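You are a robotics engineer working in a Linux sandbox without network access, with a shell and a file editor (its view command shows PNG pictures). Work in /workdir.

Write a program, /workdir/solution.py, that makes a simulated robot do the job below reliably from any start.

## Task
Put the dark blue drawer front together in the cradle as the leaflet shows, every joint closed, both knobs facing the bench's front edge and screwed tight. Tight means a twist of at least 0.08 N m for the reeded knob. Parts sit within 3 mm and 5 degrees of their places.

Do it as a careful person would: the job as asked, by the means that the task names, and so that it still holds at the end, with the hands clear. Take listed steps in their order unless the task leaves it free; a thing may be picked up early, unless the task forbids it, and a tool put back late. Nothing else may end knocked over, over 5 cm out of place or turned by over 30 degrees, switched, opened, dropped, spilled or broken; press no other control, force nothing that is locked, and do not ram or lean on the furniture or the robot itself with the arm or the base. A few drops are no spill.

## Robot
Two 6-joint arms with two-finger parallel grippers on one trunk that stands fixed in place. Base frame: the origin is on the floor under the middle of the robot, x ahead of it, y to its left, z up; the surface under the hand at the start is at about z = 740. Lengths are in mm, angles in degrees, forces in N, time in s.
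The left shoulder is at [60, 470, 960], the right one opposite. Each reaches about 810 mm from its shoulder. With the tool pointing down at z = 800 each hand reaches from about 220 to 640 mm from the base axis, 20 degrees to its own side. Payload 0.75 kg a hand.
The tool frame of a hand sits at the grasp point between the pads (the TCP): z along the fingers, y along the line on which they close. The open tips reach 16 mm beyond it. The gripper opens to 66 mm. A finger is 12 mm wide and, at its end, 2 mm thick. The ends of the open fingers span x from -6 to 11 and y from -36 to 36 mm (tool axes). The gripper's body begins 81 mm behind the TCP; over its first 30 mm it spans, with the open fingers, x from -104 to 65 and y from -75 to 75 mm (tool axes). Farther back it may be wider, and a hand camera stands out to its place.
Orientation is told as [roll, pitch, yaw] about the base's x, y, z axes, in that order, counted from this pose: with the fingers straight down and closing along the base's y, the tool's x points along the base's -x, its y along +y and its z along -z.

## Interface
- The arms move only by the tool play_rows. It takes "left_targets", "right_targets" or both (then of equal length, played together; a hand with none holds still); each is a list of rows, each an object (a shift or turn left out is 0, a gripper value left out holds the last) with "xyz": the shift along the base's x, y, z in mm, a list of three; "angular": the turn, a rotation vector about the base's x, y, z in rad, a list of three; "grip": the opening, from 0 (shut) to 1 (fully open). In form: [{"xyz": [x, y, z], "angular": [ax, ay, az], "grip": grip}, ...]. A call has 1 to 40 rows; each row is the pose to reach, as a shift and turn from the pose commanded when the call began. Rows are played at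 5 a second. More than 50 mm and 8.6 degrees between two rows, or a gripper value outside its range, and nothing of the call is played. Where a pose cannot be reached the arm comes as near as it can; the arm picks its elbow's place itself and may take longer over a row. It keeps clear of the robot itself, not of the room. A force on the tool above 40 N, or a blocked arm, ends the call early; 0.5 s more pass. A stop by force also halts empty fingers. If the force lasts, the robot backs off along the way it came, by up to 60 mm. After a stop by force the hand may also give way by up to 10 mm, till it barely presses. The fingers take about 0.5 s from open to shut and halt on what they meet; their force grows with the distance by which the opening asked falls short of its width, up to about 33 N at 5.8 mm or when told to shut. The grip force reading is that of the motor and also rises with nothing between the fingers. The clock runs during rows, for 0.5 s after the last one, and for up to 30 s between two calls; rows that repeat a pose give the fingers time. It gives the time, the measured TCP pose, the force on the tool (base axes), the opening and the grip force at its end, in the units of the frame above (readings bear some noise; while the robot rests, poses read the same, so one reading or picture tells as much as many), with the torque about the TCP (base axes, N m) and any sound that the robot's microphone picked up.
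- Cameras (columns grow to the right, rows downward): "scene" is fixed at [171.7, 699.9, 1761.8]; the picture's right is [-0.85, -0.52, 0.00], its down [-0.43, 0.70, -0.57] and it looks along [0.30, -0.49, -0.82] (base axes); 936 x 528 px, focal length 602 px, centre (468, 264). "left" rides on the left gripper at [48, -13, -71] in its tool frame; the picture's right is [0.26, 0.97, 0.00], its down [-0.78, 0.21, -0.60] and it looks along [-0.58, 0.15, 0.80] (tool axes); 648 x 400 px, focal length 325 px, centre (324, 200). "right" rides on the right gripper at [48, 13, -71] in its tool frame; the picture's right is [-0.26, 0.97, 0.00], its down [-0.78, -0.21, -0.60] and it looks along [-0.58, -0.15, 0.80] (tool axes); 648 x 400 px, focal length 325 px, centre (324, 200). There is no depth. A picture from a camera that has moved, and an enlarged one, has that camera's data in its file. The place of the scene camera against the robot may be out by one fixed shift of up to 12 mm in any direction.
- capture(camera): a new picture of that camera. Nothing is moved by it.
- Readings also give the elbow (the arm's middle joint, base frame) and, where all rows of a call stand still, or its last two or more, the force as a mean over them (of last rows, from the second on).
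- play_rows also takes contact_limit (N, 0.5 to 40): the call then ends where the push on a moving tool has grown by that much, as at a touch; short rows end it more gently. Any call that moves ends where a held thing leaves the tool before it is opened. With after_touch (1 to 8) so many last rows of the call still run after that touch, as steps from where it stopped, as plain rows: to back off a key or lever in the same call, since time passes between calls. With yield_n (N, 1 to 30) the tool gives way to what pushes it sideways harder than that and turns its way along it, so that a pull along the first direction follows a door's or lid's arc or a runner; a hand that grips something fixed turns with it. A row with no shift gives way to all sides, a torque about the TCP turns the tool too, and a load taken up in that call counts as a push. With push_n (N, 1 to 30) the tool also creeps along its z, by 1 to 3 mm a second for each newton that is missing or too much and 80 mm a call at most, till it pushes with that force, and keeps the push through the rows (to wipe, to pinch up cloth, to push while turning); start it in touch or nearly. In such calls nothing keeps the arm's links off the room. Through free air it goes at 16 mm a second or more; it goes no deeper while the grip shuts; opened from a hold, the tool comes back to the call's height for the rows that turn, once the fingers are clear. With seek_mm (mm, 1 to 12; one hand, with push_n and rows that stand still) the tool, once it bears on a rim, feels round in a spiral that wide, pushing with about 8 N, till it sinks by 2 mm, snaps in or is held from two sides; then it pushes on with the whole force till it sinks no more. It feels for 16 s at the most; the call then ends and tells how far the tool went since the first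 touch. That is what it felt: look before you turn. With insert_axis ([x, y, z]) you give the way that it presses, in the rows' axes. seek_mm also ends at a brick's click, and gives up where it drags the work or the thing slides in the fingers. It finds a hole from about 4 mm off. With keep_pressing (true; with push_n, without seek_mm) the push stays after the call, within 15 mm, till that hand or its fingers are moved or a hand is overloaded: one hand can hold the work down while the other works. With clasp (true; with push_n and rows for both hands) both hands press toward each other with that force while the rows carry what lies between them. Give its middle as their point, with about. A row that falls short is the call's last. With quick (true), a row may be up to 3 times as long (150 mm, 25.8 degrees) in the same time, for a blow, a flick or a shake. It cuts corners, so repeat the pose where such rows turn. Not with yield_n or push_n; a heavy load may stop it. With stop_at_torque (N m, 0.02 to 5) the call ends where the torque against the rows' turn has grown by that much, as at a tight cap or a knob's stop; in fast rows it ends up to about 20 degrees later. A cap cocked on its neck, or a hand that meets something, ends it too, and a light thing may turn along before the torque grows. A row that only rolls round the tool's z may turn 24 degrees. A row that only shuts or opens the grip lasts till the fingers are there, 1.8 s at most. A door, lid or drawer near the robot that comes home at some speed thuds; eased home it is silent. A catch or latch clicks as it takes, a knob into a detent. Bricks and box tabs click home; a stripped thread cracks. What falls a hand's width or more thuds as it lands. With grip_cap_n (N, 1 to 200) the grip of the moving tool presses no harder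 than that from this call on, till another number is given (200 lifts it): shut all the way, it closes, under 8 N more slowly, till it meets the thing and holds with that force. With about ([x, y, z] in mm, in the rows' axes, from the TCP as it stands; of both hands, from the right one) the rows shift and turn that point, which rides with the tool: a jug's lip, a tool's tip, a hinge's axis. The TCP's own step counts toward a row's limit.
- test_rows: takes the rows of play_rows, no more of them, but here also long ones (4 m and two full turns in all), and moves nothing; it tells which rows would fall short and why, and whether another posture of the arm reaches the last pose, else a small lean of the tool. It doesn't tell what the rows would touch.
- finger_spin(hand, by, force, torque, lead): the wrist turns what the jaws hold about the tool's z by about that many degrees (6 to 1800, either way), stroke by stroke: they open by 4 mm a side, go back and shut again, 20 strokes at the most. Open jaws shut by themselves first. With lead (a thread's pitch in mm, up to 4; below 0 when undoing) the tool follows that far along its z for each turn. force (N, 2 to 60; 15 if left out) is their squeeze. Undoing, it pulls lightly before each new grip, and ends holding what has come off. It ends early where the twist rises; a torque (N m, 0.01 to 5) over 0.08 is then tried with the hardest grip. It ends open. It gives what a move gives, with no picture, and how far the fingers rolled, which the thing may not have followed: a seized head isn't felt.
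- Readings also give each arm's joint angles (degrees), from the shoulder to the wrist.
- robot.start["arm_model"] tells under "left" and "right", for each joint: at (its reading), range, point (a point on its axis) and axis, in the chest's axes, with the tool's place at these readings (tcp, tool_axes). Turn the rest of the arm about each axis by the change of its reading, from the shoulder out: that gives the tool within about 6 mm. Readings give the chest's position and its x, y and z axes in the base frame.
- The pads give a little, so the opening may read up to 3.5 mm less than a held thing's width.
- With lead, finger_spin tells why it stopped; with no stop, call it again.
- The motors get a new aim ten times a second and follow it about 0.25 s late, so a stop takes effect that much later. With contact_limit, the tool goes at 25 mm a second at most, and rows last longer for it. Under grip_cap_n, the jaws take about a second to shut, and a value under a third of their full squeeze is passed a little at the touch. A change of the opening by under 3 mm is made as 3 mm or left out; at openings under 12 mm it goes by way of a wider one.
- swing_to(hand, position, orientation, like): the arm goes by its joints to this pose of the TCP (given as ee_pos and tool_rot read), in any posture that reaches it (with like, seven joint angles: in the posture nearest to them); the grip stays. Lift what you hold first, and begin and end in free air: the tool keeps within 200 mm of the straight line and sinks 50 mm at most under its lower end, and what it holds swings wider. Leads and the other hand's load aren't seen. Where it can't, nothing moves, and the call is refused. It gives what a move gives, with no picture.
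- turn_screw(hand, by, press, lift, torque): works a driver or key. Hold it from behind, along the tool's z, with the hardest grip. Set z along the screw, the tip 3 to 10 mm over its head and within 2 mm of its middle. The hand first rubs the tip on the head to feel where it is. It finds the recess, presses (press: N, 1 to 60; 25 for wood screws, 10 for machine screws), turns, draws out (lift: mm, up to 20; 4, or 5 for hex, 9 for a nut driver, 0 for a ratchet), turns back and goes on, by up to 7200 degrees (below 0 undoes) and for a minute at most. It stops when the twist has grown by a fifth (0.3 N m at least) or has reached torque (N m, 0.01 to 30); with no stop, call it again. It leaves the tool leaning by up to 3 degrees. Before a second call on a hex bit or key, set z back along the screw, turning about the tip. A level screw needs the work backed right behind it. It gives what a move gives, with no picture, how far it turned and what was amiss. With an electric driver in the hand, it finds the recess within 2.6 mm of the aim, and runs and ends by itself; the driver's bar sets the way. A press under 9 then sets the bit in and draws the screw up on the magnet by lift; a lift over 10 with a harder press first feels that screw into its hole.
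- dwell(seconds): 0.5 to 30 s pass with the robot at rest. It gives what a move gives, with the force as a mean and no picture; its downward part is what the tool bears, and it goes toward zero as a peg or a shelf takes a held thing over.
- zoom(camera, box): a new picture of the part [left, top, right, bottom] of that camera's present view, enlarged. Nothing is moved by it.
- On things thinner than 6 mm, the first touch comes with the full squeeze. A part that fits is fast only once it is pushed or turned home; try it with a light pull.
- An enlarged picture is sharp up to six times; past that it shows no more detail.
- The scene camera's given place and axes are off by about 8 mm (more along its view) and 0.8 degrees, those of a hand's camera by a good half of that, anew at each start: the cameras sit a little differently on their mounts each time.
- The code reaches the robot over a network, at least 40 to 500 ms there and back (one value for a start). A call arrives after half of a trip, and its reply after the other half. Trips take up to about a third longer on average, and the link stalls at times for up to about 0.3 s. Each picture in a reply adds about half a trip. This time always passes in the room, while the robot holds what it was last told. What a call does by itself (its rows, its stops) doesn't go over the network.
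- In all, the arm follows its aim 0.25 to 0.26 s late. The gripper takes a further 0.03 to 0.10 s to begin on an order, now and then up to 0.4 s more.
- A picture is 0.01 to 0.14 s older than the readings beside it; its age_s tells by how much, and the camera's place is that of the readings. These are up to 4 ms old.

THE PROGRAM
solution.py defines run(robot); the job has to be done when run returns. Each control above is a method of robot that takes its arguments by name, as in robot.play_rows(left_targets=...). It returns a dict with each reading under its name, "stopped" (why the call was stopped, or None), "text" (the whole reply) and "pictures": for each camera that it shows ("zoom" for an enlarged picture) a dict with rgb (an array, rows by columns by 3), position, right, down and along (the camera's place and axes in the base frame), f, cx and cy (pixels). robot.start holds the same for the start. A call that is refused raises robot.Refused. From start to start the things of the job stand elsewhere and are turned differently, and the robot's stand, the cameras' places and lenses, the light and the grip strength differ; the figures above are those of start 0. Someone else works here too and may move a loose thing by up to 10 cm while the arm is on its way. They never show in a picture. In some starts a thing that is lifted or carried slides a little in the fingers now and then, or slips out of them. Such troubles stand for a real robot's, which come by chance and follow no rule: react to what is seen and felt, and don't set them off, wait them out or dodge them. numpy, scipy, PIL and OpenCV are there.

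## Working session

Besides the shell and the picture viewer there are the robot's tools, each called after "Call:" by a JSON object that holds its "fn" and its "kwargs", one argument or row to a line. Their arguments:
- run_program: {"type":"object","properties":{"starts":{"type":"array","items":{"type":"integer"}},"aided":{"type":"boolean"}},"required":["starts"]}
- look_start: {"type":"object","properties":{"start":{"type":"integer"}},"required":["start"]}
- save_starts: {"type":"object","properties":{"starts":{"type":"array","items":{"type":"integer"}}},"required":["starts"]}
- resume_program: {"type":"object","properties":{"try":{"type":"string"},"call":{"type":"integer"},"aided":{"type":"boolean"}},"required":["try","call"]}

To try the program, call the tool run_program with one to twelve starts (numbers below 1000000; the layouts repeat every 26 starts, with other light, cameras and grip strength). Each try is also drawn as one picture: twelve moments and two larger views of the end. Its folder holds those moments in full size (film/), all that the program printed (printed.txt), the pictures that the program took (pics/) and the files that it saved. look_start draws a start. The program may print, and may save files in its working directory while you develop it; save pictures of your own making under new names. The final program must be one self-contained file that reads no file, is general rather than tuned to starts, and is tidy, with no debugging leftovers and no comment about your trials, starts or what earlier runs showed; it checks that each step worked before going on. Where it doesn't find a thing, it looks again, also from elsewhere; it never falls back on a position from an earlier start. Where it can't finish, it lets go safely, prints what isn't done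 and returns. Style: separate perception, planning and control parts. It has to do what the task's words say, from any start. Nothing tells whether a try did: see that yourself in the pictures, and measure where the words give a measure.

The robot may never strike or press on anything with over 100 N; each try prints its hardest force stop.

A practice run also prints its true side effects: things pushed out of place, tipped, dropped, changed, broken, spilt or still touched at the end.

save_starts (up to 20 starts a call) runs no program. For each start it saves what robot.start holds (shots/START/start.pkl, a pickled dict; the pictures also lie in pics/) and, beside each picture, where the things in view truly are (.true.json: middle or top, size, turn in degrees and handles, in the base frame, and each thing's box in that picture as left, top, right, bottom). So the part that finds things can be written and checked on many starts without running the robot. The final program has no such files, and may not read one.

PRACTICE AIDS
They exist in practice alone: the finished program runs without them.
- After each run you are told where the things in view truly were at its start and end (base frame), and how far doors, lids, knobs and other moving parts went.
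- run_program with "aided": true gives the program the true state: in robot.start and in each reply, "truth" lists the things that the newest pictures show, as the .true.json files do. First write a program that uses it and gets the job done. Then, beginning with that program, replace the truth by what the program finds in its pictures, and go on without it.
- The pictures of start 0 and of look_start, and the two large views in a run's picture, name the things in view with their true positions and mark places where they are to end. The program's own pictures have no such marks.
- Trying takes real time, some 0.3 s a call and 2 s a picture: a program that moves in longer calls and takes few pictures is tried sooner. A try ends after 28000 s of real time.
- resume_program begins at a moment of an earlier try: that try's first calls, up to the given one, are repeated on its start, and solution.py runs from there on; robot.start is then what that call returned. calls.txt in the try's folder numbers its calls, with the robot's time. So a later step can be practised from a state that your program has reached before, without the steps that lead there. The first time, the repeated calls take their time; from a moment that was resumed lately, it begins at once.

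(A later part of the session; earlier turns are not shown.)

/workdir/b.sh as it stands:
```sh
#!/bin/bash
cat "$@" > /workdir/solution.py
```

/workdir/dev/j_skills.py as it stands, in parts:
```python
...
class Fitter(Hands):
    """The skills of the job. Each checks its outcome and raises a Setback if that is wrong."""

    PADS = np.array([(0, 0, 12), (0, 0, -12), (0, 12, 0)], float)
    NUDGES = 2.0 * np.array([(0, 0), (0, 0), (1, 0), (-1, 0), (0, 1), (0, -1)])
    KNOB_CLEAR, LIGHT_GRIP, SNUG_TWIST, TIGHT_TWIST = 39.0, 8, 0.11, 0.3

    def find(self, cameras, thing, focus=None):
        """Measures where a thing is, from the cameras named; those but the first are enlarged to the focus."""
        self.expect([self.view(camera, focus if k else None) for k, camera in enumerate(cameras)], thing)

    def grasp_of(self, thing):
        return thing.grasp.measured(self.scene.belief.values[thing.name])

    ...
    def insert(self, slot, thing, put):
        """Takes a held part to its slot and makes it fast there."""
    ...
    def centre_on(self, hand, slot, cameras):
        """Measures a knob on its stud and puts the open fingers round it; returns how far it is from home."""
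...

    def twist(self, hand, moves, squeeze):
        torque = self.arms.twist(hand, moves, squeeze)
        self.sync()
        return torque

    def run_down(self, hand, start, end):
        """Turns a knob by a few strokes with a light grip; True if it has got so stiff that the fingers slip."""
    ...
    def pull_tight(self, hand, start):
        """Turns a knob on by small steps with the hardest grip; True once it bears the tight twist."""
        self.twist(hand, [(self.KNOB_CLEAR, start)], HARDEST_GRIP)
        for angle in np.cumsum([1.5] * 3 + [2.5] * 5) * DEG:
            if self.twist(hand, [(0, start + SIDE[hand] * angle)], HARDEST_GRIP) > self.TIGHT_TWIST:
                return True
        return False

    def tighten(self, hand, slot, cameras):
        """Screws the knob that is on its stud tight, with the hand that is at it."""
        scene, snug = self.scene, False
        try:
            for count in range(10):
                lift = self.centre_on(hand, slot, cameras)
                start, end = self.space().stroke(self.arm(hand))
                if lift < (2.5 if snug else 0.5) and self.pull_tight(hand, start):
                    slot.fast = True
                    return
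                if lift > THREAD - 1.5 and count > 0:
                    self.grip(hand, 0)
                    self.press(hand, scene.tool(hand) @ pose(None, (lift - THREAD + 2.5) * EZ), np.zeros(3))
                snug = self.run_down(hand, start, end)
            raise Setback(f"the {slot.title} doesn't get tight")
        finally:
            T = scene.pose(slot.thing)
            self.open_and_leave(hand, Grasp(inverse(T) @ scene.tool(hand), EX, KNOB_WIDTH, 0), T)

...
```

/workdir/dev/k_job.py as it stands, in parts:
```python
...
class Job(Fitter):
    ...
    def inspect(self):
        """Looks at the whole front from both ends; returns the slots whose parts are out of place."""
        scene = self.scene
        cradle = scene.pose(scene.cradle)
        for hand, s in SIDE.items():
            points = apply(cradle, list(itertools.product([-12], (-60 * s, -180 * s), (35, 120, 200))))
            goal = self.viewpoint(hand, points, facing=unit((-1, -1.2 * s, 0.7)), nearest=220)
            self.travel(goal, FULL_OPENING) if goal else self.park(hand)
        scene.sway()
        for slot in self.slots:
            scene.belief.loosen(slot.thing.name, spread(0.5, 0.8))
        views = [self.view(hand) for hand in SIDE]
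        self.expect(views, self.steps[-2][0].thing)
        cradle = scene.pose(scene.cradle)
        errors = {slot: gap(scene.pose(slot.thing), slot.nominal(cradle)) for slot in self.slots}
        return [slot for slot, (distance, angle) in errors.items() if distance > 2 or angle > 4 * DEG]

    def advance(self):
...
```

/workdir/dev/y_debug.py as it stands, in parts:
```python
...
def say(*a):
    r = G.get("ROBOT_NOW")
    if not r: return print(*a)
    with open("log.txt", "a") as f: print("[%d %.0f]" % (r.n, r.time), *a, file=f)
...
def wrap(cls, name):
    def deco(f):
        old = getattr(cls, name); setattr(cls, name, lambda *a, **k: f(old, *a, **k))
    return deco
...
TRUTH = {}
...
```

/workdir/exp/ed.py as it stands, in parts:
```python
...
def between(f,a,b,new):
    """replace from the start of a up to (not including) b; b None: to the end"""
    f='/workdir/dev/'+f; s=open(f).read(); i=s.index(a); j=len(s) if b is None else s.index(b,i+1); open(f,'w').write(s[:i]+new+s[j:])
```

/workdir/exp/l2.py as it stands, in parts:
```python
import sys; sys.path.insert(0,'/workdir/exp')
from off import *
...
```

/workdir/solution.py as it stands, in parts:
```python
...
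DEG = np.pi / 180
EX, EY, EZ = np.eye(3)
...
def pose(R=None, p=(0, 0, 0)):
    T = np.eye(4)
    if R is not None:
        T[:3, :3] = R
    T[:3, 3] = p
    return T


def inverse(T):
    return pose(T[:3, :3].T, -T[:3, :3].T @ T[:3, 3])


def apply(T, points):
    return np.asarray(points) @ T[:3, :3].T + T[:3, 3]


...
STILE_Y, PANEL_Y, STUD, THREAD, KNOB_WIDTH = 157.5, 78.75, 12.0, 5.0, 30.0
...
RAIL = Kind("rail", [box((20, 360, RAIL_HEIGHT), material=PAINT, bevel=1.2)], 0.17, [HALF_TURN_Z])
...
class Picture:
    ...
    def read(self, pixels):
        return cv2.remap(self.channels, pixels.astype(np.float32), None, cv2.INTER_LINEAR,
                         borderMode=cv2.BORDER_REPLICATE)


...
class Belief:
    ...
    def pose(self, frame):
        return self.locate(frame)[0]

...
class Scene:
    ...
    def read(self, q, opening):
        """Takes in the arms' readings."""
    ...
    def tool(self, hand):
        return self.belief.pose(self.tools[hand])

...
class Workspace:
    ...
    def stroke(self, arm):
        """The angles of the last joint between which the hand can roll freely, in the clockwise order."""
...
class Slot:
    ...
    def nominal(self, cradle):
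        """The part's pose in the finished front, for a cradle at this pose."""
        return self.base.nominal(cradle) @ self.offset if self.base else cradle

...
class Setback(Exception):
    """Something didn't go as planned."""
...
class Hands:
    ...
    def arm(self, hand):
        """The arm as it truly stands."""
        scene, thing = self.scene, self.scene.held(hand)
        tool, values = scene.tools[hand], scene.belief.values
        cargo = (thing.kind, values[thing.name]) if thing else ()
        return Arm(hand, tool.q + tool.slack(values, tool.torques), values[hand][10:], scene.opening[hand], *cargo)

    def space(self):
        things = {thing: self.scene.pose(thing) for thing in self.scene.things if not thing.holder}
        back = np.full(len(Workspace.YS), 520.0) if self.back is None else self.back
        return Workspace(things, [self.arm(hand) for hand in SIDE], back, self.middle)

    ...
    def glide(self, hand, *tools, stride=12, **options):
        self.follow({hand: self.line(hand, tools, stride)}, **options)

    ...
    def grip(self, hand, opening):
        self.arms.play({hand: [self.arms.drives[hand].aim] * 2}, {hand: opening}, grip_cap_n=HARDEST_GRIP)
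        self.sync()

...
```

```bash
cd /workdir; grep -v checkpoint runs/017_start7/log.txt | cut -c1-190
```

```text
[316 580] INSERT left knob left cost 0.6 q [  61.   42.  106. -116.   78.  122.]
[318 584]     look knob 16 d0.5/0.5 32/34 17/28 21/30   ERR [-0.1 -1.1  1.1]
[322 590]     look knob 16 d0.6/2.1 90/115 56/75 51/76   ERR [-0.5 -0.7  1. ]
[322 590]     lift 23.1..24.2 aside 0.9 [-23.6   0.6   0.6] rot [-0.2 -1.8 -1.1] F [-4.  6.  6.]
[326 593]     look knob 16 d0.7/0.4 97/118 53/75 59/80   ERR [ 0.1 -0.2 -0. ]
[326 593]     lift 15.9..16.3 aside 0.6 [-16.1   0.5  -0.1] rot [-0.2  0.5  0.7] F [-1.  2. -8.]
[326 593]     lift 15.9..16.3 aside 0.6 [-16.1   0.5  -0.1] rot [-0.2  0.5  0.7] F [-1.  2. -8.]
[327 595]     lift 7.1..7.1 aside 0.9 [-7.1 -0.3  0.9] rot [ 0.  -0.2 -0. ] F [-6.  7.  4.]
[328 597]     lift 3.8..4.0 aside 0.5 [-3.9 -0.4  0.2] rot [ 0.  -0.2  0.1] F [-8. 10.  6.]
[330 597]     look knob 16 d0.1/0.2 78/97 53/74 58/76   ERR [-0.2  0.   0.2]
[330 597]     lift 3.8..3.9 aside 0.7 [-3.8 -0.6  0.2] rot [ 0.4  0.1 -0. ] F [-8. 10.  6.]
[335 604]     look knob 16 d1.6/0.5 89/118 64/86 69/86   ERR [ 1.9 -0.9  1.1]
[338 608]     lift 3.0..3.3 aside 1.3 [-3.1 -1.2  0.5] rot [0.1 0.3 0.4] F 
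[339 614]   twist [(39.0, 168), (0, 18)] 8 0.07 29.2 [481.2, 132.8, 837.8]
[340 620]   twist [(39.0, 168), (0, 18)] 8 0.03 29.2 [480.7, 132.8, 838.1]
[341 625]   twist [(39.0, 168), (0, 18)] 8 0.04 29.2 [481.0, 133.3, 837.6]
[342 630]   twist [(39.0, 168), (0, 18)] 8 0.05 29.2 [481.0, 133.0, 837.9]
[343 636]   twist [(39.0, 168), (0, 18)] 8 0.04 29.2 [480.6, 133.7, 837.5]
[346 637]     look knob 16 d1.8/1.7 76/105 50/79 53/80   ERR [-1.6 -0.1  0.9]
[348 640]     lift 2.0..2.7 aside 0.6 [-2.3  0.3  0.5] rot [ 0.  -0.9 -0.8] F 
[349 645]   twist [(39.0, 163), (0, 19)] 8 0.02 29.5 [486.7, 132.8, 839.0]
[350 651]   twist [(39.0, 163), (0, 19)] 8 0.04 29.2 [486.6, 131.9, 838.4]
[351 657]   twist [(39.0, 163), (0, 19)] 8 0.04 28.4 [487.8, 133.2, 841.3]
[352 662]   twist [(39.0, 163), (0, 19)] 8 0.06 29.2 [486.7, 132.4, 838.3]
[353 667]   twist [(39.0, 163), (0, 19)] 8 0.01 29.5 [487.0, 132.5, 838.4]
[356 669]     look knob 16 d2.5/0.2 69/89 68/85 63/83   ERR [-1.6 -0.9  0.5]
[357 671]     lift -0.3..0.5 aside 0.6 [-0.1 -0.6 -0. ] rot [ 0.  -0.9 -1. ] F 
[358 674]   twist [(39.0, 163)] 200 0.02 39.2 [487.0, 129.4, 838.5]
[359 675]   twist [(0, 161)] 200 0.07 28.4 [487.2, 129.1, 838.7]
[360 676]   twist [(0, 160)] 200 0.04 28.4 [487.2, 129.2, 838.8]
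[361 678]   twist [(0, 158)] 200 0.05 28.4 [487.2, 128.9, 838.9]
[362 679]   twist [(0, 156)] 200 0.00 28.4 [487.2, 129.2, 839.0]
[363 680]   twist [(0, 153)] 200 0.11 28.4 [487.2, 128.9, 839.4]
[364 682]   twist [(0, 151)] 200 0.08 28.4 [487.5, 129.4, 839.5]
[365 683]   twist [(0, 148)] 200 0.10 28.4 [487.6, 129.2, 839.8]
[366 684]   twist [(0, 146)] 200 0.03 28.4 [487.6, 129.2, 839.9]
[366 684] TIGHT False
[367 688]   twist [(39.0, 163), (0, 19)] 8 0.00 29.2 [487.9, 128.2, 841.5]
[368 693]   twist [(39.0, 163), (0, 19)] 8 0.06 29.2 [488.4, 128.3, 842.6]
[369 699]   twist [(39.0, 163), (0, 19)] 8 0.03 29.2 [487.8, 127.7, 843.0]
[370 704]   twist [(39.0, 163), (0, 19)] 8 0.04 29.2 [488.3, 127.5, 843.8]
[371 710]   twist [(39.0, 163), (0, 19)] 8 0.19 29.5 [488.0, 127.4, 844.2]
[374 711]     look knob 16 d1.1/2.2 93/113 66/79 71/80   ERR [-0.8  0.4  0.3]
[376 715]     lift -0.6..-0.0 aside 1.4 [ 0.3 -1.1  0.8] rot [-0.1  1.2 -0.4] F 
[377 717]   twist [(39.0, 165)] 200 0.05 39.2 [488.7, 130.6, 840.3]
[378 719]   twist [(0, 164)] 200 0.30 28.4 [488.7, 130.6, 840.7]
[378 719] TIGHT True
[380 723] PICK knob 20 right w30 at[-29.  -0.  -0.] z[1. 0. 0.] x[ 0.  0. -1.] cost 0.9 q [ 11.  17. 118.  -1.  43.   2.] right knob
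[383 733]     look knob 20 d0.6/0.5 0/0 22/30 19/28   ERR [2.2 0.9 0.7]
[385 736]     look knob 20 d0.4/0.7 0/0 27/30   ERR [2.6 0.9 0.8]
[389 742]     look knob 20 d0.4/2.1 0/0 31/38 31/39   ERR [2.3 0.7 0.3]
[389 742]   held w30 at[-28.   1.  -0.] z[ 1. -0.  0.] x[ 0. -0. -1.] width 28.4
[389 742] INSERT right knob right cost 0.8 q [  65.   48.   89. -112.   72.   21.]
[392 758]     look knob 20 d2.0/0.4 58/62 25/40 29/40   ERR [-0.8 -0.6  0.6]
[396 766]     look knob 20 d1.5/0.7 191/212 61/88 66/85   ERR [0.5 1.3 1.2]
[396 766]     lift 22.3..22.7 aside 2.8 [-22.5   2.4   0.9] rot [ 0.7 -1.   0.2] F [-3. -7.  4.]
[401 771]     look knob 20 d0.3/0.8 185/206 66/85 66/85   ERR [0.2 1.5 0.4]
[401 771]     lift 15.6..16.0 aside 0.7 [-15.8   0.7  -0.1] rot [-0.   0.1  0.9] F [  6.  12. -10.]
[401 771]     lift 15.6..16.0 aside 0.7 [-15.8   0.7  -0.1] rot [-0.   0.1  0.9] F [  6.  12. -10.]
[402 774]     lift 6.3..6.4 aside 0.5 [-6.4  0.1  0.5] rot [ 0.2 -0.1  0.2] F [ -7. -12.   5.]
[404 774]     look knob 20 d0.4/0.4 164/188 62/85 61/84   ERR [1.5 0.2 0.7]
[404 774]     lift 6.3..6.4 aside 0.3 [-6.3  0.1  0.3] rot [-0.  -0.   0.4] F [ -7. -12.   5.]
[409 781]     look knob 20 d1.0/0.8 112/157 55/76 55/76   ERR [-0.1 -0.2  0.8]
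[412 786]     lift 4.3..4.6 aside 0.9 [-4.5 -0.7  0.6] rot [ 0.1 -0.1 -0.8] F 
[413 791]   twist [(39.0, 4), (0, 166)] 8 0.04 29.2 [482.3, -48.7, 840.1]
[414 797]   twist [(39.0, 4), (0, 166)] 8 0.03 29.2 [483.1, -48.8, 839.8]
[415 802]   twist [(39.0, 4), (0, 166)] 8 0.05 29.2 [483.2, -49.2, 840.6]
[416 808]   twist [(39.0, 4), (0, 166)] 8 0.05 29.2 [482.1, -49.1, 839.6]
[417 814]   twist [(39.0, 4), (0, 166)] 8 0.05 29.2 [483.3, -49.6, 840.7]
[420 815]     look knob 20 d2.2/0.6 131/167 62/77 61/74   ERR [0.7 0.3 0.7]
[423 820]     lift 2.1..2.6 aside 1.2 [-2.3 -1.1  0.2] rot [ 0.2 -0.7 -0.7] F 
[424 825]   twist [(39.0, 9), (0, 165)] 8 0.04 29.2 [483.4, -49.4, 839.8]
[425 830]   twist [(39.0, 9), (0, 165)] 8 0.01 29.2 [480.9, -47.1, 838.1]
[426 836]   twist [(39.0, 9), (0, 165)] 8 0.04 29.2 [480.7, -47.4, 837.6]
[427 841]   twist [(39.0, 9), (0, 165)] 8 0.05 28.8 [482.8, -48.9, 838.9]
[428 847]   twist [(39.0, 9), (0, 165)] 8 0.06 29.2 [482.5, -49.1, 837.3]
[431 849]     look knob 20 d1.8/0.3 78/140 60/76 60/76   ERR [ 0.5 -0.6  1.5]
[433 852]     lift 0.5..1.1 aside 1.6 [-0.8 -1.1  1. ] rot [ 0.4 -0.5 -1. ] F 
[434 858]   twist [(39.0, 21), (0, 165)] 8 0.01 29.2 [481.1, -49.7, 837.4]
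[435 864]   twist [(39.0, 21), (0, 165)] 8 0.01 29.2 [480.8, -49.8, 837.0]
[436 869]   twist [(39.0, 21), (0, 165)] 8 0.02 29.2 [480.8, -49.8, 837.3]
[437 875]   twist [(39.0, 21), (0, 165)] 8 0.03 29.2 [480.8, -49.7, 836.5]
[438 881]   twist [(39.0, 21), (0, 165)] 8 0.10 29.5 [481.1, -50.0, 836.3]
[441 883]     look knob 20 d1.6/0.5 82/146 49/64 50/64   ERR [-0.3 -0.8  1.4]
[443 886]     lift -1.0..-0.6 aside 1.5 [ 0.8 -1.1  0.7] rot [ 0.6 -0.6 -0.6] F 
[444 888]   twist [(39.0, 19)] 200 -0.01 39.6 [482.4, -49.8, 840.5]
[445 890]   twist [(0, 20)] 200 0.06 28.8 [482.4, -49.9, 840.9]
[446 891]   twist [(0, 22)] 200 0.36 28.8 [482.5, -50.0, 840.6]
[446 891] TIGHT True
[452 904]     look rail 22 d0.5/1.5 195/235 66/69   ERR [-7.3 -7.9  0.2]
[452 904] INSPECT ['bottom rail', 'left stile', 'right stile', 'muntin', 'left panel', 'right panel', 'top rail', 'left knob', 'right knob'] [-1.2 -0.2  0.8] [-7.7 -0.9  1.5] [-8.1 -1.6  0.2
[452 904]   TRUE [('kn', 496, -40, 844), ('kn', 496, 117, 844), ('mu', 514, 39, 848), ('pa', 508, -40, 846), ('pa', 508, 117, 846), ('ra', 506, 39, 920), ('ra', 521, 39, 775), ('st', 514, -1
[452 904] PRESS top rail
[454 910]     look rail 22 d0.2/0.2 27/32 37/38   ERR [-7.3 -7.9  0.1]
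[456 912]     look rail 22 d0.8/0.2 29/33 43/45   ERR [-7.5 -7.8  0.8]
[468 928]     look rail 22 d0.4/0.4 0/31 53/58   ERR [-8.5 -8.5  0.3]
[468 928]     lift -0.6..1.1 aside 0.5 [ 0.4 -0.1  0.2] rot [ 0.3 -0.3 -0. ] F 
[473 936]     look rail 22 d0.7/1.1 216/263 75/75   ERR [-8.3 -7.6  0.3]
[473 936] INSPECT ['left stile', 'right stile', 'muntin', 'left panel', 'right panel', 'top rail', 'left knob', 'right knob'] [ 0.  -0.2  0.4] [-1.7 -1.   0.9] [-2.  -0.1  0.7] [-1.7 -0.9  1
[473 936]   TRUE [('kn', 502, -38, 845), ('kn', 502, 119, 845), ('mu', 520, 40, 847), ('pa', 514, -38, 846), ('pa', 514, 119, 846), ('ra', 518, 40, 920), ('ra', 523, 39, 775), ('st', 520, -1
[473 936] PRESS top rail
[475 939]     look rail 22 d0.5/0.2 27/32 37/38   ERR [-7.8 -7.6  0.2]
[477 941]     look rail 22 d0.9/0.2 31/36 44/46   ERR [-7.7 -7.7  1.2]
[489 957]     look rail 22 d1.1/0.5 26/28 38/38   ERR [-7.7 -7.7  0.6]
[489 957]     lift 0.4..1.6 aside 0.6 [ 0.3 -0.2  1. ] rot [ 0.2 -0.4 -0. ] F 
[494 964]     look rail 22 d0.3/1.0 209/266 82/84   ERR [-7.4 -7.7 -0.2]
[494 964] INSPECT [] [ 0.5 -0.7  0.3] [-0.5 -0.8  0.8] [ 1.8 -0.5  0.4] [ 0.4 -0.2  1.3] [-1.3  0.  -0.6] [-0.6 -0.  -1.1] [-0.4 -1.   0.3] [-0.9  1.1 -0.6] [-0.6  0.9 -0.8]
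[494 964]   TRUE [('kn', 503, -38, 846), ('kn', 503, 119, 846), ('mu', 522, 40, 847), ('pa', 516, -38, 846), ('pa', 516, 119, 846), ('ra', 521, 39, 920), ('ra', 523, 39, 774), ('st', 522, -1
[496 976] END The drawer front is done.
```

View /workdir/runs/017_start7/film.png

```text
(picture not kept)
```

```bash
cd /workdir; ls -la --time-style=full-iso runs/017_start7/{solution.py,look0318.jpg,log.txt,film.png} | awk '{print $7,$9}'; python3 - <<'E'
import sys; sys.path.insert(0,'/workdir/exp'); from ed import *
sub('j_skills.py','39.0, 8, 0.11, 0.3','39.0, 8, 0.11, 0.27')
sub('j_skills.py','for angle in np.cumsum([1.5] * 3 + [2.5] * 5) * DEG:','for angle in np.arange(1.3, 11, 1.3) * DEG:')
between('j_skills.py','''                lift = self.centre_on(hand, slot, cameras)
''','''            raise Setback(f"the {slot.title} doesn't get tight")''','''                lift = self.centre_on(hand, slot, cameras)
                trying = lift < 2.5 and (snug or count > 2)
                self.push_knob(hand, slot, min(max(lift, 0), THREAD - 1) - (0 if trying else 1))
                start, end = self.space().stroke(self.arm(hand))
                if trying and self.pull_tight(hand, start):
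                    slot.fast = True
                    return
                snug = self.run_down(hand, start, end)
''')
sub('j_skills.py','''    def twist(self, hand, moves, squeeze):''','''    def push_knob(self, hand, slot, lift):
        """Pushes a knob back to so far before its final place, since turning it draws the front forward."""
        scene = self.scene
        behind = -apply(inverse(slot.nominal(scene.pose(scene.cradle))), scene.pose(slot.thing)[:3, 3])[0] - lift
        if behind > 1.2:
            self.grip(hand, 0)
            self.glide(hand, scene.tool(hand) @ pose(None, behind * EZ), free=False)

    def twist(self, hand, moves, squeeze):''')
sub('k_job.py','''        return [slot for slot, (distance, angle) in errors.items() if distance > 2 or angle > 4 * DEG]''',
'''        return [slot for slot, (distance, angle) in errors.items()
                if distance > (2 if slot.kind is RAIL else 2.7) or angle > 4 * DEG]''')
E
cat >> dev/y_debug.py <<'E'
@wrap(Fitter,"push_knob")
def _(old,self,hand,slot,lift):
    S=self.scene; say("  knob at",apply(inverse(slot.nominal(S.pose(S.cradle))),S.pose(slot.thing)[:3,3]),"want %.1f"%-lift,"true panels",sorted({x["centre"][0] for x in TRUTH.get("now",[]) if "panel" in x["name"]})); return old(self,hand,slot,lift)
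E
./b.sh dev/[a-z]_*.py; python3 -c "
exec(open('/workdir/solution.py').read()); print('ok')"; free -m; df -h /workdir | tail -1; du -sh runs
```

```text
00:00:00.000000000 runs/017_start7/film.png
15:49:51.611354775 runs/017_start7/log.txt
15:19:33.662872866 runs/017_start7/look0318.jpg
15:19:08.330947646 runs/017_start7/solution.py
ok
               total        used        free      shared  buff/cache   available
Mem:            3984         367        3553          13         286        3617
Swap:              0           0           0
/dev/vda        252G  3.2G   78G   4% /
1.6G	runs
```

Call:
{"fn": "run_program", "kwargs": {
  "starts": [0,1,2,4,6,9,10,12,13,17,20,23],
  "aided": true
}}

```text
start 0: the program ran to its end; ended at 1164 s after 756 calls; force stops 0; side effects: none; picture: runs/018_start0/film.png
truly, at the start (base frame, mm): frame rail middle [394.0, 100.0, 762.0], turned -88.0 degrees; frame rail middle [310.0, 102.0, 750.0], turned -88.0 degrees; frame stile middle [320.0, 384.0, 750.0], turned 2.0 degrees; frame muntin middle [412.0, 423.0, 750.0], turned 5.0 degrees; frame stile middle [496.0, 386.0, 750.0], turned 1.0 degrees; infill panel middle [569.0, -10.0, 756.0], turned 87.0 degrees; infill panel middle [391.0, -352.0, 750.0], turned 55.0 degrees; reeded knob middle [556.0, 391.0, 754.0], turned 169.0 degrees; reeded knob middle [459.0, -138.0, 754.0], turned -161.0 degrees
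truly, at the end (base frame, mm): frame rail middle [473.0, 89.0, 774.0], turned -90.0 degrees; frame rail middle [469.0, 89.0, 920.0], turned -90.0 degrees; frame stile middle [471.0, -69.0, 847.0], turned 90.0 degrees; frame muntin middle [471.0, 89.0, 847.0], turned -90.0 degrees; frame stile middle [471.0, 247.0, 847.0], turned -90.0 degrees; infill panel middle [465.0, 9.0, 846.0], turned -90.0 degrees; infill panel middle [465.0, 167.0, 846.0], turned -90.0 degrees; reeded knob middle [453.0, 9.0, 846.0], turned 83.0 degrees; reeded knob middle [491.0, -421.0, 754.0], turned 106.0 degrees
Setback: the upright isn't where it should be
Setback: the panel isn't where it should be
Setback: the knob isn't where it should be
Setback: the knob isn't where it should be
Not done: left knob

start 1: the program ran to its end; ended at 656 s after 518 calls; force stops 0; side effects: front rail2 is still touched; picture: runs/018_start1/film.png
truly, at the start (base frame, mm): frame rail middle [387.0, 77.0, 762.0], turned -87.0 degrees; frame rail middle [307.0, 30.0, 750.0], turned -91.0 degrees; frame stile middle [332.0, 392.0, 750.0], turned 1.0 degrees; frame muntin middle [438.0, 382.0, 750.0], turned 31.0 degrees; frame stile middle [566.0, 349.0, 750.0], turned 29.0 degrees; infill panel middle [494.0, 74.0, 762.0], turned -173.0 degrees; infill panel middle [588.0, -144.0, 758.0], turned 125.0 degrees; reeded knob middle [377.0, 525.0, 754.0], turned 35.0 degrees; reeded knob middle [424.0, -332.0, 754.0], turned 141.0 degrees
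truly, at the end (base frame, mm): frame rail middle [472.0, 91.0, 774.0], turned -90.0 degrees; frame rail middle [295.0, 470.0, 1019.0], turned -179.0 degrees; frame stile middle [472.0, -67.0, 847.0], turned 90.0 degrees; frame muntin middle [472.0, 91.0, 847.0], turned -90.0 degrees; frame stile middle [472.0, 248.0, 847.0], turned -90.0 degrees; infill panel middle [466.0, 169.0, 846.0], turned -90.0 degrees; infill panel middle [466.0, 12.0, 846.0], turned 90.0 degrees; reeded knob middle [377.0, 525.0, 754.0], turned 35.0 degrees; reeded knob middle [424.0, -332.0, 754.0], turned 141.0 degrees
Setback: the panel isn't where it should be
Setback: the panel isn't where it should be
Setback: the panel isn't where it should be
Setback: the panel isn't where it should be
Setback: the top rail won't go in
Setback: the top rail won't go in
Setback: there is no room to lay the rail down
Not done: top rail, left knob, right knob

start 2: the program ran to its end; ended at 60 s after 30 calls; force stops 0; side effects: front panel2 is still touched; picture: runs/018_start2/film.png
truly, at the start (base frame, mm): frame rail middle [382.0, -8.0, 762.0], turned -89.0 degrees; frame rail middle [317.0, -34.0, 750.0], turned -92.0 degrees; frame stile middle [338.0, 314.0, 750.0], turned 5.0 degrees; frame muntin middle [424.0, 291.0, 750.0], turned -13.0 degrees; frame stile middle [557.0, 335.0, 750.0], turned 19.0 degrees; infill panel middle [375.0, -377.0, 760.0], turned 165.0 degrees; infill panel middle [525.0, -5.0, 760.0], turned 149.0 degrees; reeded knob middle [422.0, 434.0, 754.0], turned 113.0 degrees; reeded knob middle [535.0, -439.0, 754.0], turned -22.0 degrees
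truly, at the end (base frame, mm): frame rail middle [382.0, -8.0, 762.0], turned -89.0 degrees; frame rail middle [317.0, -34.0, 750.0], turned -92.0 degrees; frame stile middle [338.0, 314.0, 750.0], turned 5.0 degrees; frame muntin middle [424.0, 291.0, 750.0], turned -13.0 degrees; frame stile middle [557.0, 335.0, 750.0], turned 19.0 degrees; infill panel middle [375.0, -377.0, 760.0], turned 165.0 degrees; infill panel middle [294.0, -466.0, 1018.0], turned 108.0 degrees; reeded knob middle [422.0, 434.0, 754.0], turned 113.0 degrees; reeded knob middle [535.0, -439.0, 754.0], turned -22.0 degrees
Setback: there is no room to lay the panel down
Setback: there is no room to lay the panel down
Setback: there is no room to lay the panel down
Setback: there is no room to lay the panel down
Setback: there is no room to lay the panel down
Setback: there is no room to lay the panel down
Setback: there is no room to lay the panel down
Not done: bottom rail, left stile, right stile, muntin, left panel, right panel, top rail, left knob, right knob

start 4: the program ran to its end; ended at 351 s after 232 calls; force stops 0; side effects: front panel1 is still touched; picture: runs/018_start4/film.png
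truly, at the start (base frame, mm): frame rail middle [557.0, -73.0, 762.0], turned 87.0 degrees; frame rail middle [356.0, -45.0, 750.0], turned -83.0 degrees; frame stile middle [339.0, 284.0, 750.0], turned 0.0 degrees; frame muntin middle [451.0, 267.0, 750.0], turned -1.0 degrees; frame stile middle [521.0, 235.0, 750.0], turned -5.0 degrees; infill panel middle [340.0, -318.0, 763.0], turned 91.0 degrees; infill panel middle [567.0, -399.0, 761.0], turned -108.0 degrees; reeded knob middle [316.0, 431.0, 754.0], turned 92.0 degrees; reeded knob middle [344.0, -445.0, 754.0], turned -93.0 degrees
truly, at the end (base frame, mm): frame rail middle [472.0, -60.0, 774.0], turned 90.0 degrees; frame rail middle [356.0, -45.0, 750.0], turned -83.0 degrees; frame stile middle [473.0, -218.0, 847.0], turned 90.0 degrees; frame muntin middle [472.0, -59.0, 847.0], turned -90.0 degrees; frame stile middle [472.0, 98.0, 847.0], turned -89.0 degrees; infill panel middle [299.0, -474.0, 1014.0], turned 131.0 degrees; infill panel middle [466.0, -140.0, 846.0], turned 90.0 degrees; reeded knob middle [316.0, 431.0, 754.0], turned 92.0 degrees; reeded knob middle [344.0, -445.0, 754.0], turned -93.0 degrees
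Setback: there is no room to lay the panel down
Setback: there is no room to lay the panel down
Setback: there is no room to lay the panel down
Setback: there is no room to lay the panel down
Setback: there is no room to lay the panel down
Setback: there is no room to lay the panel down
Setback: there is no room to lay the panel down
Not done: left panel, top rail, left knob, right knob

start 6: the program ran to its end; ended at 364 s after 230 calls; force stops 0; side effects: none; picture: runs/018_start6/film.png
truly, at the start (base frame, mm): frame rail middle [417.0, 91.0, 762.0], turned -91.0 degrees; frame rail middle [340.0, 168.0, 750.0], turned -96.0 degrees; frame stile middle [331.0, 477.0, 750.0], turned 8.0 degrees; frame muntin middle [415.0, 498.0, 750.0], turned 10.0 degrees; frame stile middle [548.0, 370.0, 750.0], turned 13.0 degrees; infill panel middle [455.0, -197.0, 764.0], turned -103.0 degrees; infill panel middle [586.0, 33.0, 750.0], turned 100.0 degrees; reeded knob middle [438.0, 632.0, 754.0], turned -72.0 degrees; reeded knob middle [602.0, -216.0, 754.0], turned -175.0 degrees
truly, at the end (base frame, mm): frame rail middle [472.0, 141.0, 774.0], turned -90.0 degrees; frame rail middle [340.0, 168.0, 750.0], turned -96.0 degrees; frame stile middle [353.0, 533.0, 759.0], turned -35.0 degrees; frame muntin middle [415.0, 498.0, 750.0], turned 10.0 degrees; frame stile middle [548.0, 370.0, 750.0], turned 13.0 degrees; infill panel middle [455.0, -197.0, 764.0], turned -103.0 degrees; infill panel middle [558.0, 558.0, 750.0], turned 135.0 degrees; reeded knob middle [438.0, 632.0, 754.0], turned -72.0 degrees; reeded knob middle [602.0, -216.0, 754.0], turned -175.0 degrees
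Setback: the panel isn't where it should be
Setback: the upright isn't where it should be
Setback: not found: upright
Setback: not found: upright
Setback: not found: upright
Setback: not found: upright
Not done: left stile, right stile, muntin, left panel, right panel, top rail, left knob, right knob

start 9: the program ran to its end; ended at 1197 s after 708 calls; force stops 0; side effects: none; picture: runs/018_start9/film.png
truly, at the start (base frame, mm): frame rail middle [395.0, 163.0, 762.0], turned 91.0 degrees; frame rail middle [327.0, 151.0, 750.0], turned -89.0 degrees; frame stile middle [315.0, 439.0, 750.0], turned 7.0 degrees; frame muntin middle [395.0, 437.0, 750.0], turned -1.0 degrees; frame stile middle [477.0, 463.0, 750.0], turned -2.0 degrees; infill panel middle [400.0, -155.0, 764.0], turned -118.0 degrees; infill panel middle [580.0, -102.0, 759.0], turned 8.0 degrees; reeded knob middle [337.0, 638.0, 754.0], turned -62.0 degrees; reeded knob middle [451.0, -320.0, 754.0], turned 112.0 degrees; leaflet middle [632.0, 497.0, 873.0], turned -91.0 degrees
truly, at the end (base frame, mm): frame rail middle [472.0, 141.0, 774.0], turned -90.0 degrees; frame rail middle [471.0, 141.0, 920.0], turned -90.0 degrees; frame stile middle [471.0, -17.0, 847.0], turned 90.0 degrees; frame muntin middle [471.0, 141.0, 847.0], turned -90.0 degrees; frame stile middle [471.0, 299.0, 847.0], turned -90.0 degrees; infill panel middle [466.0, 61.0, 846.0], turned -90.0 degrees; infill panel middle [465.0, 218.0, 846.0], turned -90.0 degrees; reeded knob middle [453.0, 218.0, 846.0], turned -89.0 degrees; leaflet middle [632.0, 497.0, 873.0], turned -91.0 degrees
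Not done: right knob

start 10: the program ran to its end; ended at 896 s after 565 calls; force stops 0; side effects: none; picture: runs/018_start10/film.png
truly, at the start (base frame, mm): frame rail middle [398.0, 28.0, 762.0], turned -91.0 degrees; frame rail middle [320.0, 26.0, 750.0], turned -86.0 degrees; frame stile middle [312.0, 314.0, 750.0], turned 5.0 degrees; frame muntin middle [398.0, 296.0, 750.0], turned -10.0 degrees; frame stile middle [521.0, 289.0, 750.0], turned 19.0 degrees; infill panel middle [365.0, -313.0, 764.0], turned -90.0 degrees; infill panel middle [565.0, -81.0, 757.0], turned -49.0 degrees; reeded knob middle [467.0, 447.0, 754.0], turned -78.0 degrees; reeded knob middle [345.0, -447.0, 754.0], turned 9.0 degrees; leaflet middle [722.0, 370.0, 873.0], turned -98.0 degrees
truly, at the end (base frame, mm): frame rail middle [471.0, -11.0, 775.0], turned -90.0 degrees; frame rail middle [455.0, -5.0, 929.0], turned -90.0 degrees; frame stile middle [464.0, -169.0, 847.0], turned 90.0 degrees; frame muntin middle [464.0, -11.0, 848.0], turned 90.0 degrees; frame stile middle [464.0, 149.0, 848.0], turned -90.0 degrees; infill panel middle [458.0, -91.0, 846.0], turned -90.0 degrees; infill panel middle [458.0, 66.0, 846.0], turned -90.0 degrees; reeded knob middle [445.0, 66.0, 844.0], turned -89.0 degrees; reeded knob middle [446.0, -91.0, 844.0], turned -90.0 degrees
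Setback: the knob isn't where it should be
Setback: the knob isn't where it should be
Setback: the left knob is out of reach
Setback: the left knob is out of reach
Setback: the left knob is out of reach
Setback: the left knob is out of reach
Not done: left knob

start 12: the program ran to its end; ended at 859 s after 582 calls; force stops 0; side effects: none; picture: runs/018_start12/film.png
truly, at the start (base frame, mm): frame rail middle [390.0, 29.0, 762.0], turned -91.0 degrees; frame rail middle [317.0, -26.0, 750.0], turned -93.0 degrees; frame stile middle [319.0, 309.0, 750.0], turned -8.0 degrees; frame muntin middle [483.0, 321.0, 750.0], turned -1.0 degrees; frame stile middle [551.0, 324.0, 750.0], turned 4.0 degrees; infill panel middle [530.0, -320.0, 764.0], turned -4.0 degrees; infill panel middle [522.0, -20.0, 760.0], turned -79.0 degrees; reeded knob middle [491.0, 447.0, 754.0], turned 180.0 degrees; reeded knob middle [576.0, -420.0, 754.0], turned -84.0 degrees
truly, at the end (base frame, mm): frame rail middle [472.0, -9.0, 774.0], turned -90.0 degrees; frame rail middle [471.0, -3.0, 930.0], turned -90.0 degrees; frame stile middle [471.0, -167.0, 847.0], turned 90.0 degrees; frame muntin middle [471.0, -9.0, 847.0], turned -90.0 degrees; frame stile middle [472.0, 151.0, 848.0], turned -90.0 degrees; infill panel middle [465.0, -88.0, 846.0], turned 90.0 degrees; infill panel middle [466.0, 70.0, 846.0], turned 90.0 degrees; reeded knob middle [465.0, 324.0, 754.0], turned -145.0 degrees; reeded knob middle [452.0, -88.0, 846.0], turned 91.0 degrees
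Setback: the knob isn't where it should be
Setback: the knob isn't where it should be
Setback: the knob isn't where it should be
Setback: the knob isn't where it should be
Setback: the knob isn't where it should be
Setback: the knob isn't where it should be
Not done: left knob

start 13: the program ran to its end; ended at 295 s after 203 calls; force stops 0; side effects: front muntin is still touched; picture: runs/018_start13/film.png
truly, at the start (base frame, mm): frame rail middle [399.0, -107.0, 762.0], turned -89.0 degrees; frame rail middle [315.0, -156.0, 750.0], turned -92.0 degrees; frame stile middle [334.0, 197.0, 750.0], turned 3.0 degrees; frame muntin middle [403.0, 238.0, 750.0], turned 0.0 degrees; frame stile middle [515.0, 206.0, 750.0], turned -16.0 degrees; infill panel middle [476.0, -563.0, 750.0], turned 161.0 degrees; infill panel middle [572.0, -278.0, 756.0], turned 80.0 degrees; reeded knob middle [472.0, 333.0, 754.0], turned 50.0 degrees; reeded knob middle [446.0, -351.0, 754.0], turned 110.0 degrees; leaflet middle [711.0, 207.0, 873.0], turned -99.0 degrees
truly, at the end (base frame, mm): frame rail middle [418.0, -106.0, 764.0], turned -88.0 degrees; frame rail middle [472.0, -109.0, 774.0], turned -90.0 degrees; frame stile middle [472.0, -266.0, 847.0], turned 90.0 degrees; frame muntin middle [289.0, -486.0, 994.0], turned -1.0 degrees; frame stile middle [472.0, 49.0, 847.0], turned -90.0 degrees; infill panel middle [476.0, -563.0, 750.0], turned 161.0 degrees; infill panel middle [572.0, -278.0, 756.0], turned 80.0 degrees; reeded knob middle [472.0, 333.0, 754.0], turned 50.0 degrees; reeded knob middle [446.0, -351.0, 754.0], turned 110.0 degrees
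Setback: the upright isn't where it should be
Setback: the upright isn't where it should be
Setback: the upright isn't where it should be
Setback: there is no room to lay the upright down
Setback: there is no room to lay the upright down
Setback: there is no room to lay the upright down
Setback: there is no room to lay the upright down
Not done: muntin, left panel, right panel, top rail, left knob, right knob

start 17: the program ran to its end; ended at 628 s after 321 calls; force stops 0; side effects: none; picture: runs/018_start17/film.png
truly, at the start (base frame, mm): frame rail middle [600.0, 159.0, 762.0], turned 74.0 degrees; frame rail middle [365.0, 112.0, 750.0], turned -95.0 degrees; frame stile middle [320.0, 387.0, 750.0], turned 0.0 degrees; frame muntin middle [393.0, 400.0, 750.0], turned -7.0 degrees; frame stile middle [522.0, 445.0, 750.0], turned 6.0 degrees; infill panel middle [354.0, -201.0, 764.0], turned 10.0 degrees; infill panel middle [592.0, -159.0, 758.0], turned 104.0 degrees; reeded knob middle [439.0, 533.0, 754.0], turned -100.0 degrees; reeded knob middle [402.0, -359.0, 754.0], turned -5.0 degrees
truly, at the end (base frame, mm): frame rail middle [600.0, 159.0, 762.0], turned 74.0 degrees; frame rail middle [472.0, 91.0, 774.0], turned -90.0 degrees; frame stile middle [472.0, -67.0, 847.0], turned 90.0 degrees; frame muntin middle [472.0, 90.0, 847.0], turned 90.0 degrees; frame stile middle [472.0, 248.0, 847.0], turned -90.0 degrees; infill panel middle [466.0, 11.0, 846.0], turned -90.0 degrees; infill panel middle [466.0, 169.0, 846.0], turned 90.0 degrees; reeded knob middle [439.0, 533.0, 754.0], turned -100.0 degrees; reeded knob middle [402.0, -359.0, 754.0], turned -5.0 degrees
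Setback: no part for the top rail can be taken
Setback: no part for the top rail can be taken
Setback: no part for the top rail can be taken
Setback: no part for the top rail can be taken
Setback: no part for the top rail can be taken
Setback: no part for the top rail can be taken
Not done: top rail, left knob, right knob

start 20: the program ran to its end; ended at 301 s after 209 calls; force stops 0; side effects: front panel1 is still touched; picture: runs/018_start20/film.png
truly, at the start (base frame, mm): frame rail middle [394.0, -3.0, 762.0], turned -91.0 degrees; frame rail middle [324.0, 2.0, 750.0], turned -94.0 degrees; frame stile middle [318.0, 274.0, 750.0], turned 3.0 degrees; frame muntin middle [416.0, 267.0, 750.0], turned 1.0 degrees; frame stile middle [507.0, 285.0, 750.0], turned 6.0 degrees; infill panel middle [365.0, -313.0, 764.0], turned -90.0 degrees; infill panel middle [462.0, -470.0, 750.0], turned -22.0 degrees; reeded knob middle [511.0, 437.0, 754.0], turned -14.0 degrees; reeded knob middle [587.0, -122.0, 754.0], turned 123.0 degrees; leaflet middle [653.0, 363.0, 873.0], turned -90.0 degrees
truly, at the end (base frame, mm): frame rail middle [472.0, -10.0, 774.0], turned -90.0 degrees; frame rail middle [324.0, 2.0, 750.0], turned -94.0 degrees; frame stile middle [472.0, 148.0, 847.0], turned -89.0 degrees; frame muntin middle [472.0, -9.0, 847.0], turned -91.0 degrees; frame stile middle [472.0, -167.0, 847.0], turned 90.0 degrees; infill panel middle [288.0, -478.0, 1013.0], turned -92.0 degrees; infill panel middle [462.0, -470.0, 750.0], turned -22.0 degrees; reeded knob middle [511.0, 437.0, 754.0], turned -14.0 degrees; reeded knob middle [358.0, -427.0, 754.0], turned 0.0 degrees; leaflet middle [653.0, 363.0, 873.0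], turned -90.0 degrees
Setback: there is no room to lay the panel down
Setback: there is no room to lay the panel down
Setback: there is no room to lay the panel down
Setback: there is no room to lay the panel down
Setback: there is no room to lay the panel down
Setback: there is no room to lay the panel down
Setback: there is no room to lay the panel down
Not done: left panel, right panel, top rail, left knob, right knob

start 23: the program ran to its end; ended at 380 s after 235 calls; force stops 0; side effects: none; picture: runs/018_start23/film.png
truly, at the start (base frame, mm): frame rail middle [411.0, -13.0, 762.0], turned -90.0 degrees; frame rail middle [336.0, 0.0, 750.0], turned -89.0 degrees; frame stile middle [322.0, 303.0, 750.0], turned 4.0 degrees; frame muntin middle [428.0, 277.0, 750.0], turned -4.0 degrees; frame stile middle [533.0, 311.0, 750.0], turned 0.0 degrees; infill panel middle [353.0, -293.0, 764.0], turned 12.0 degrees; infill panel middle [533.0, -38.0, 759.0], turned -96.0 degrees; reeded knob middle [393.0, 507.0, 754.0], turned -58.0 degrees; reeded knob middle [511.0, -404.0, 754.0], turned 102.0 degrees
truly, at the end (base frame, mm): frame rail middle [472.0, -10.0, 774.0], turned -90.0 degrees; frame rail middle [336.0, 0.0, 750.0], turned -89.0 degrees; frame stile middle [472.0, -167.0, 847.0], turned 90.0 degrees; frame muntin middle [472.0, 6.0, 851.0], turned -89.0 degrees; frame stile middle [472.0, 148.0, 847.0], turned -89.0 degrees; infill panel middle [353.0, -293.0, 764.0], turned 12.0 degrees; infill panel middle [395.0, -565.0, 750.0], turned -72.0 degrees; reeded knob middle [393.0, 507.0, 754.0], turned -58.0 degrees; reeded knob middle [511.0, -404.0, 754.0], turned 102.0 degrees
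Setback: the upright isn't where it should be
Setback: there is no way for the right arm
Setback: the upright isn't where it should be
Setback: the upright isn't where it should be
Setback: the upright isn't where it should be
Setback: the upright isn't where it should be
Not done: muntin, left panel, right panel, top rail, left knob, right knob
```

```bash
cd /workdir; ls; wc -l dev/*.py; ls runs | tail -20; cat br.sh lg.sh b.sh
```

```text
b.sh
br.sh
dev
exp
lg.sh
mont.py
pics
runs
shots
solution.py
start0
   253 dev/a_geom.py
   129 dev/b_parts.py
   171 dev/c_edges.py
   277 dev/d_belief.py
   139 dev/e_search.py
   393 dev/f_scene.py
   511 dev/g_plan.py
   147 dev/h_drive.py
   235 dev/i_hands.py
   292 dev/j_skills.py
   182 dev/k_job.py
   154 dev/y_debug.py
    12 dev/z_run.py
  2895 total
012_start5
012_start7
012_start8
013_start7
014_start7
015_start7
016_start0
017_start7
018_start0
018_start1
018_start10
018_start12
018_start13
018_start17
018_start2
018_start20
018_start23
018_start4
018_start6
018_start9
#!/bin/bash
# br.sh NNN: brief logs of a batch
for d in /workdir/runs/$1_start*; do echo "== $(basename $d)"; grep '^\[' $d/log.txt | grep "${G:-SETBACK\|PICK\|PASS\|LAY\|INSERT\|!\|GONE\|survey\|TIGHT\|PRESS\|INSPECT\|END\|CRASH}" | sed -E 's/ at\[.*\] cost/ c/; s/ q \[[^]]*\]//; s/(survey tied [0-9]+ of [0-9]+).*(\[[^]]*\] [0-9]+s)/\1 \2/' | cut -c1-${W:-200}; done
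#!/bin/bash
# lg.sh dir [pattern]: the log without tracebacks
grep -v '^ \|^$\|^<' /workdir/runs/$1/log.txt | grep -v checkpoint | cut -c1-${W:-170}
#!/bin/bash
cat "$@" > /workdir/solution.py
```

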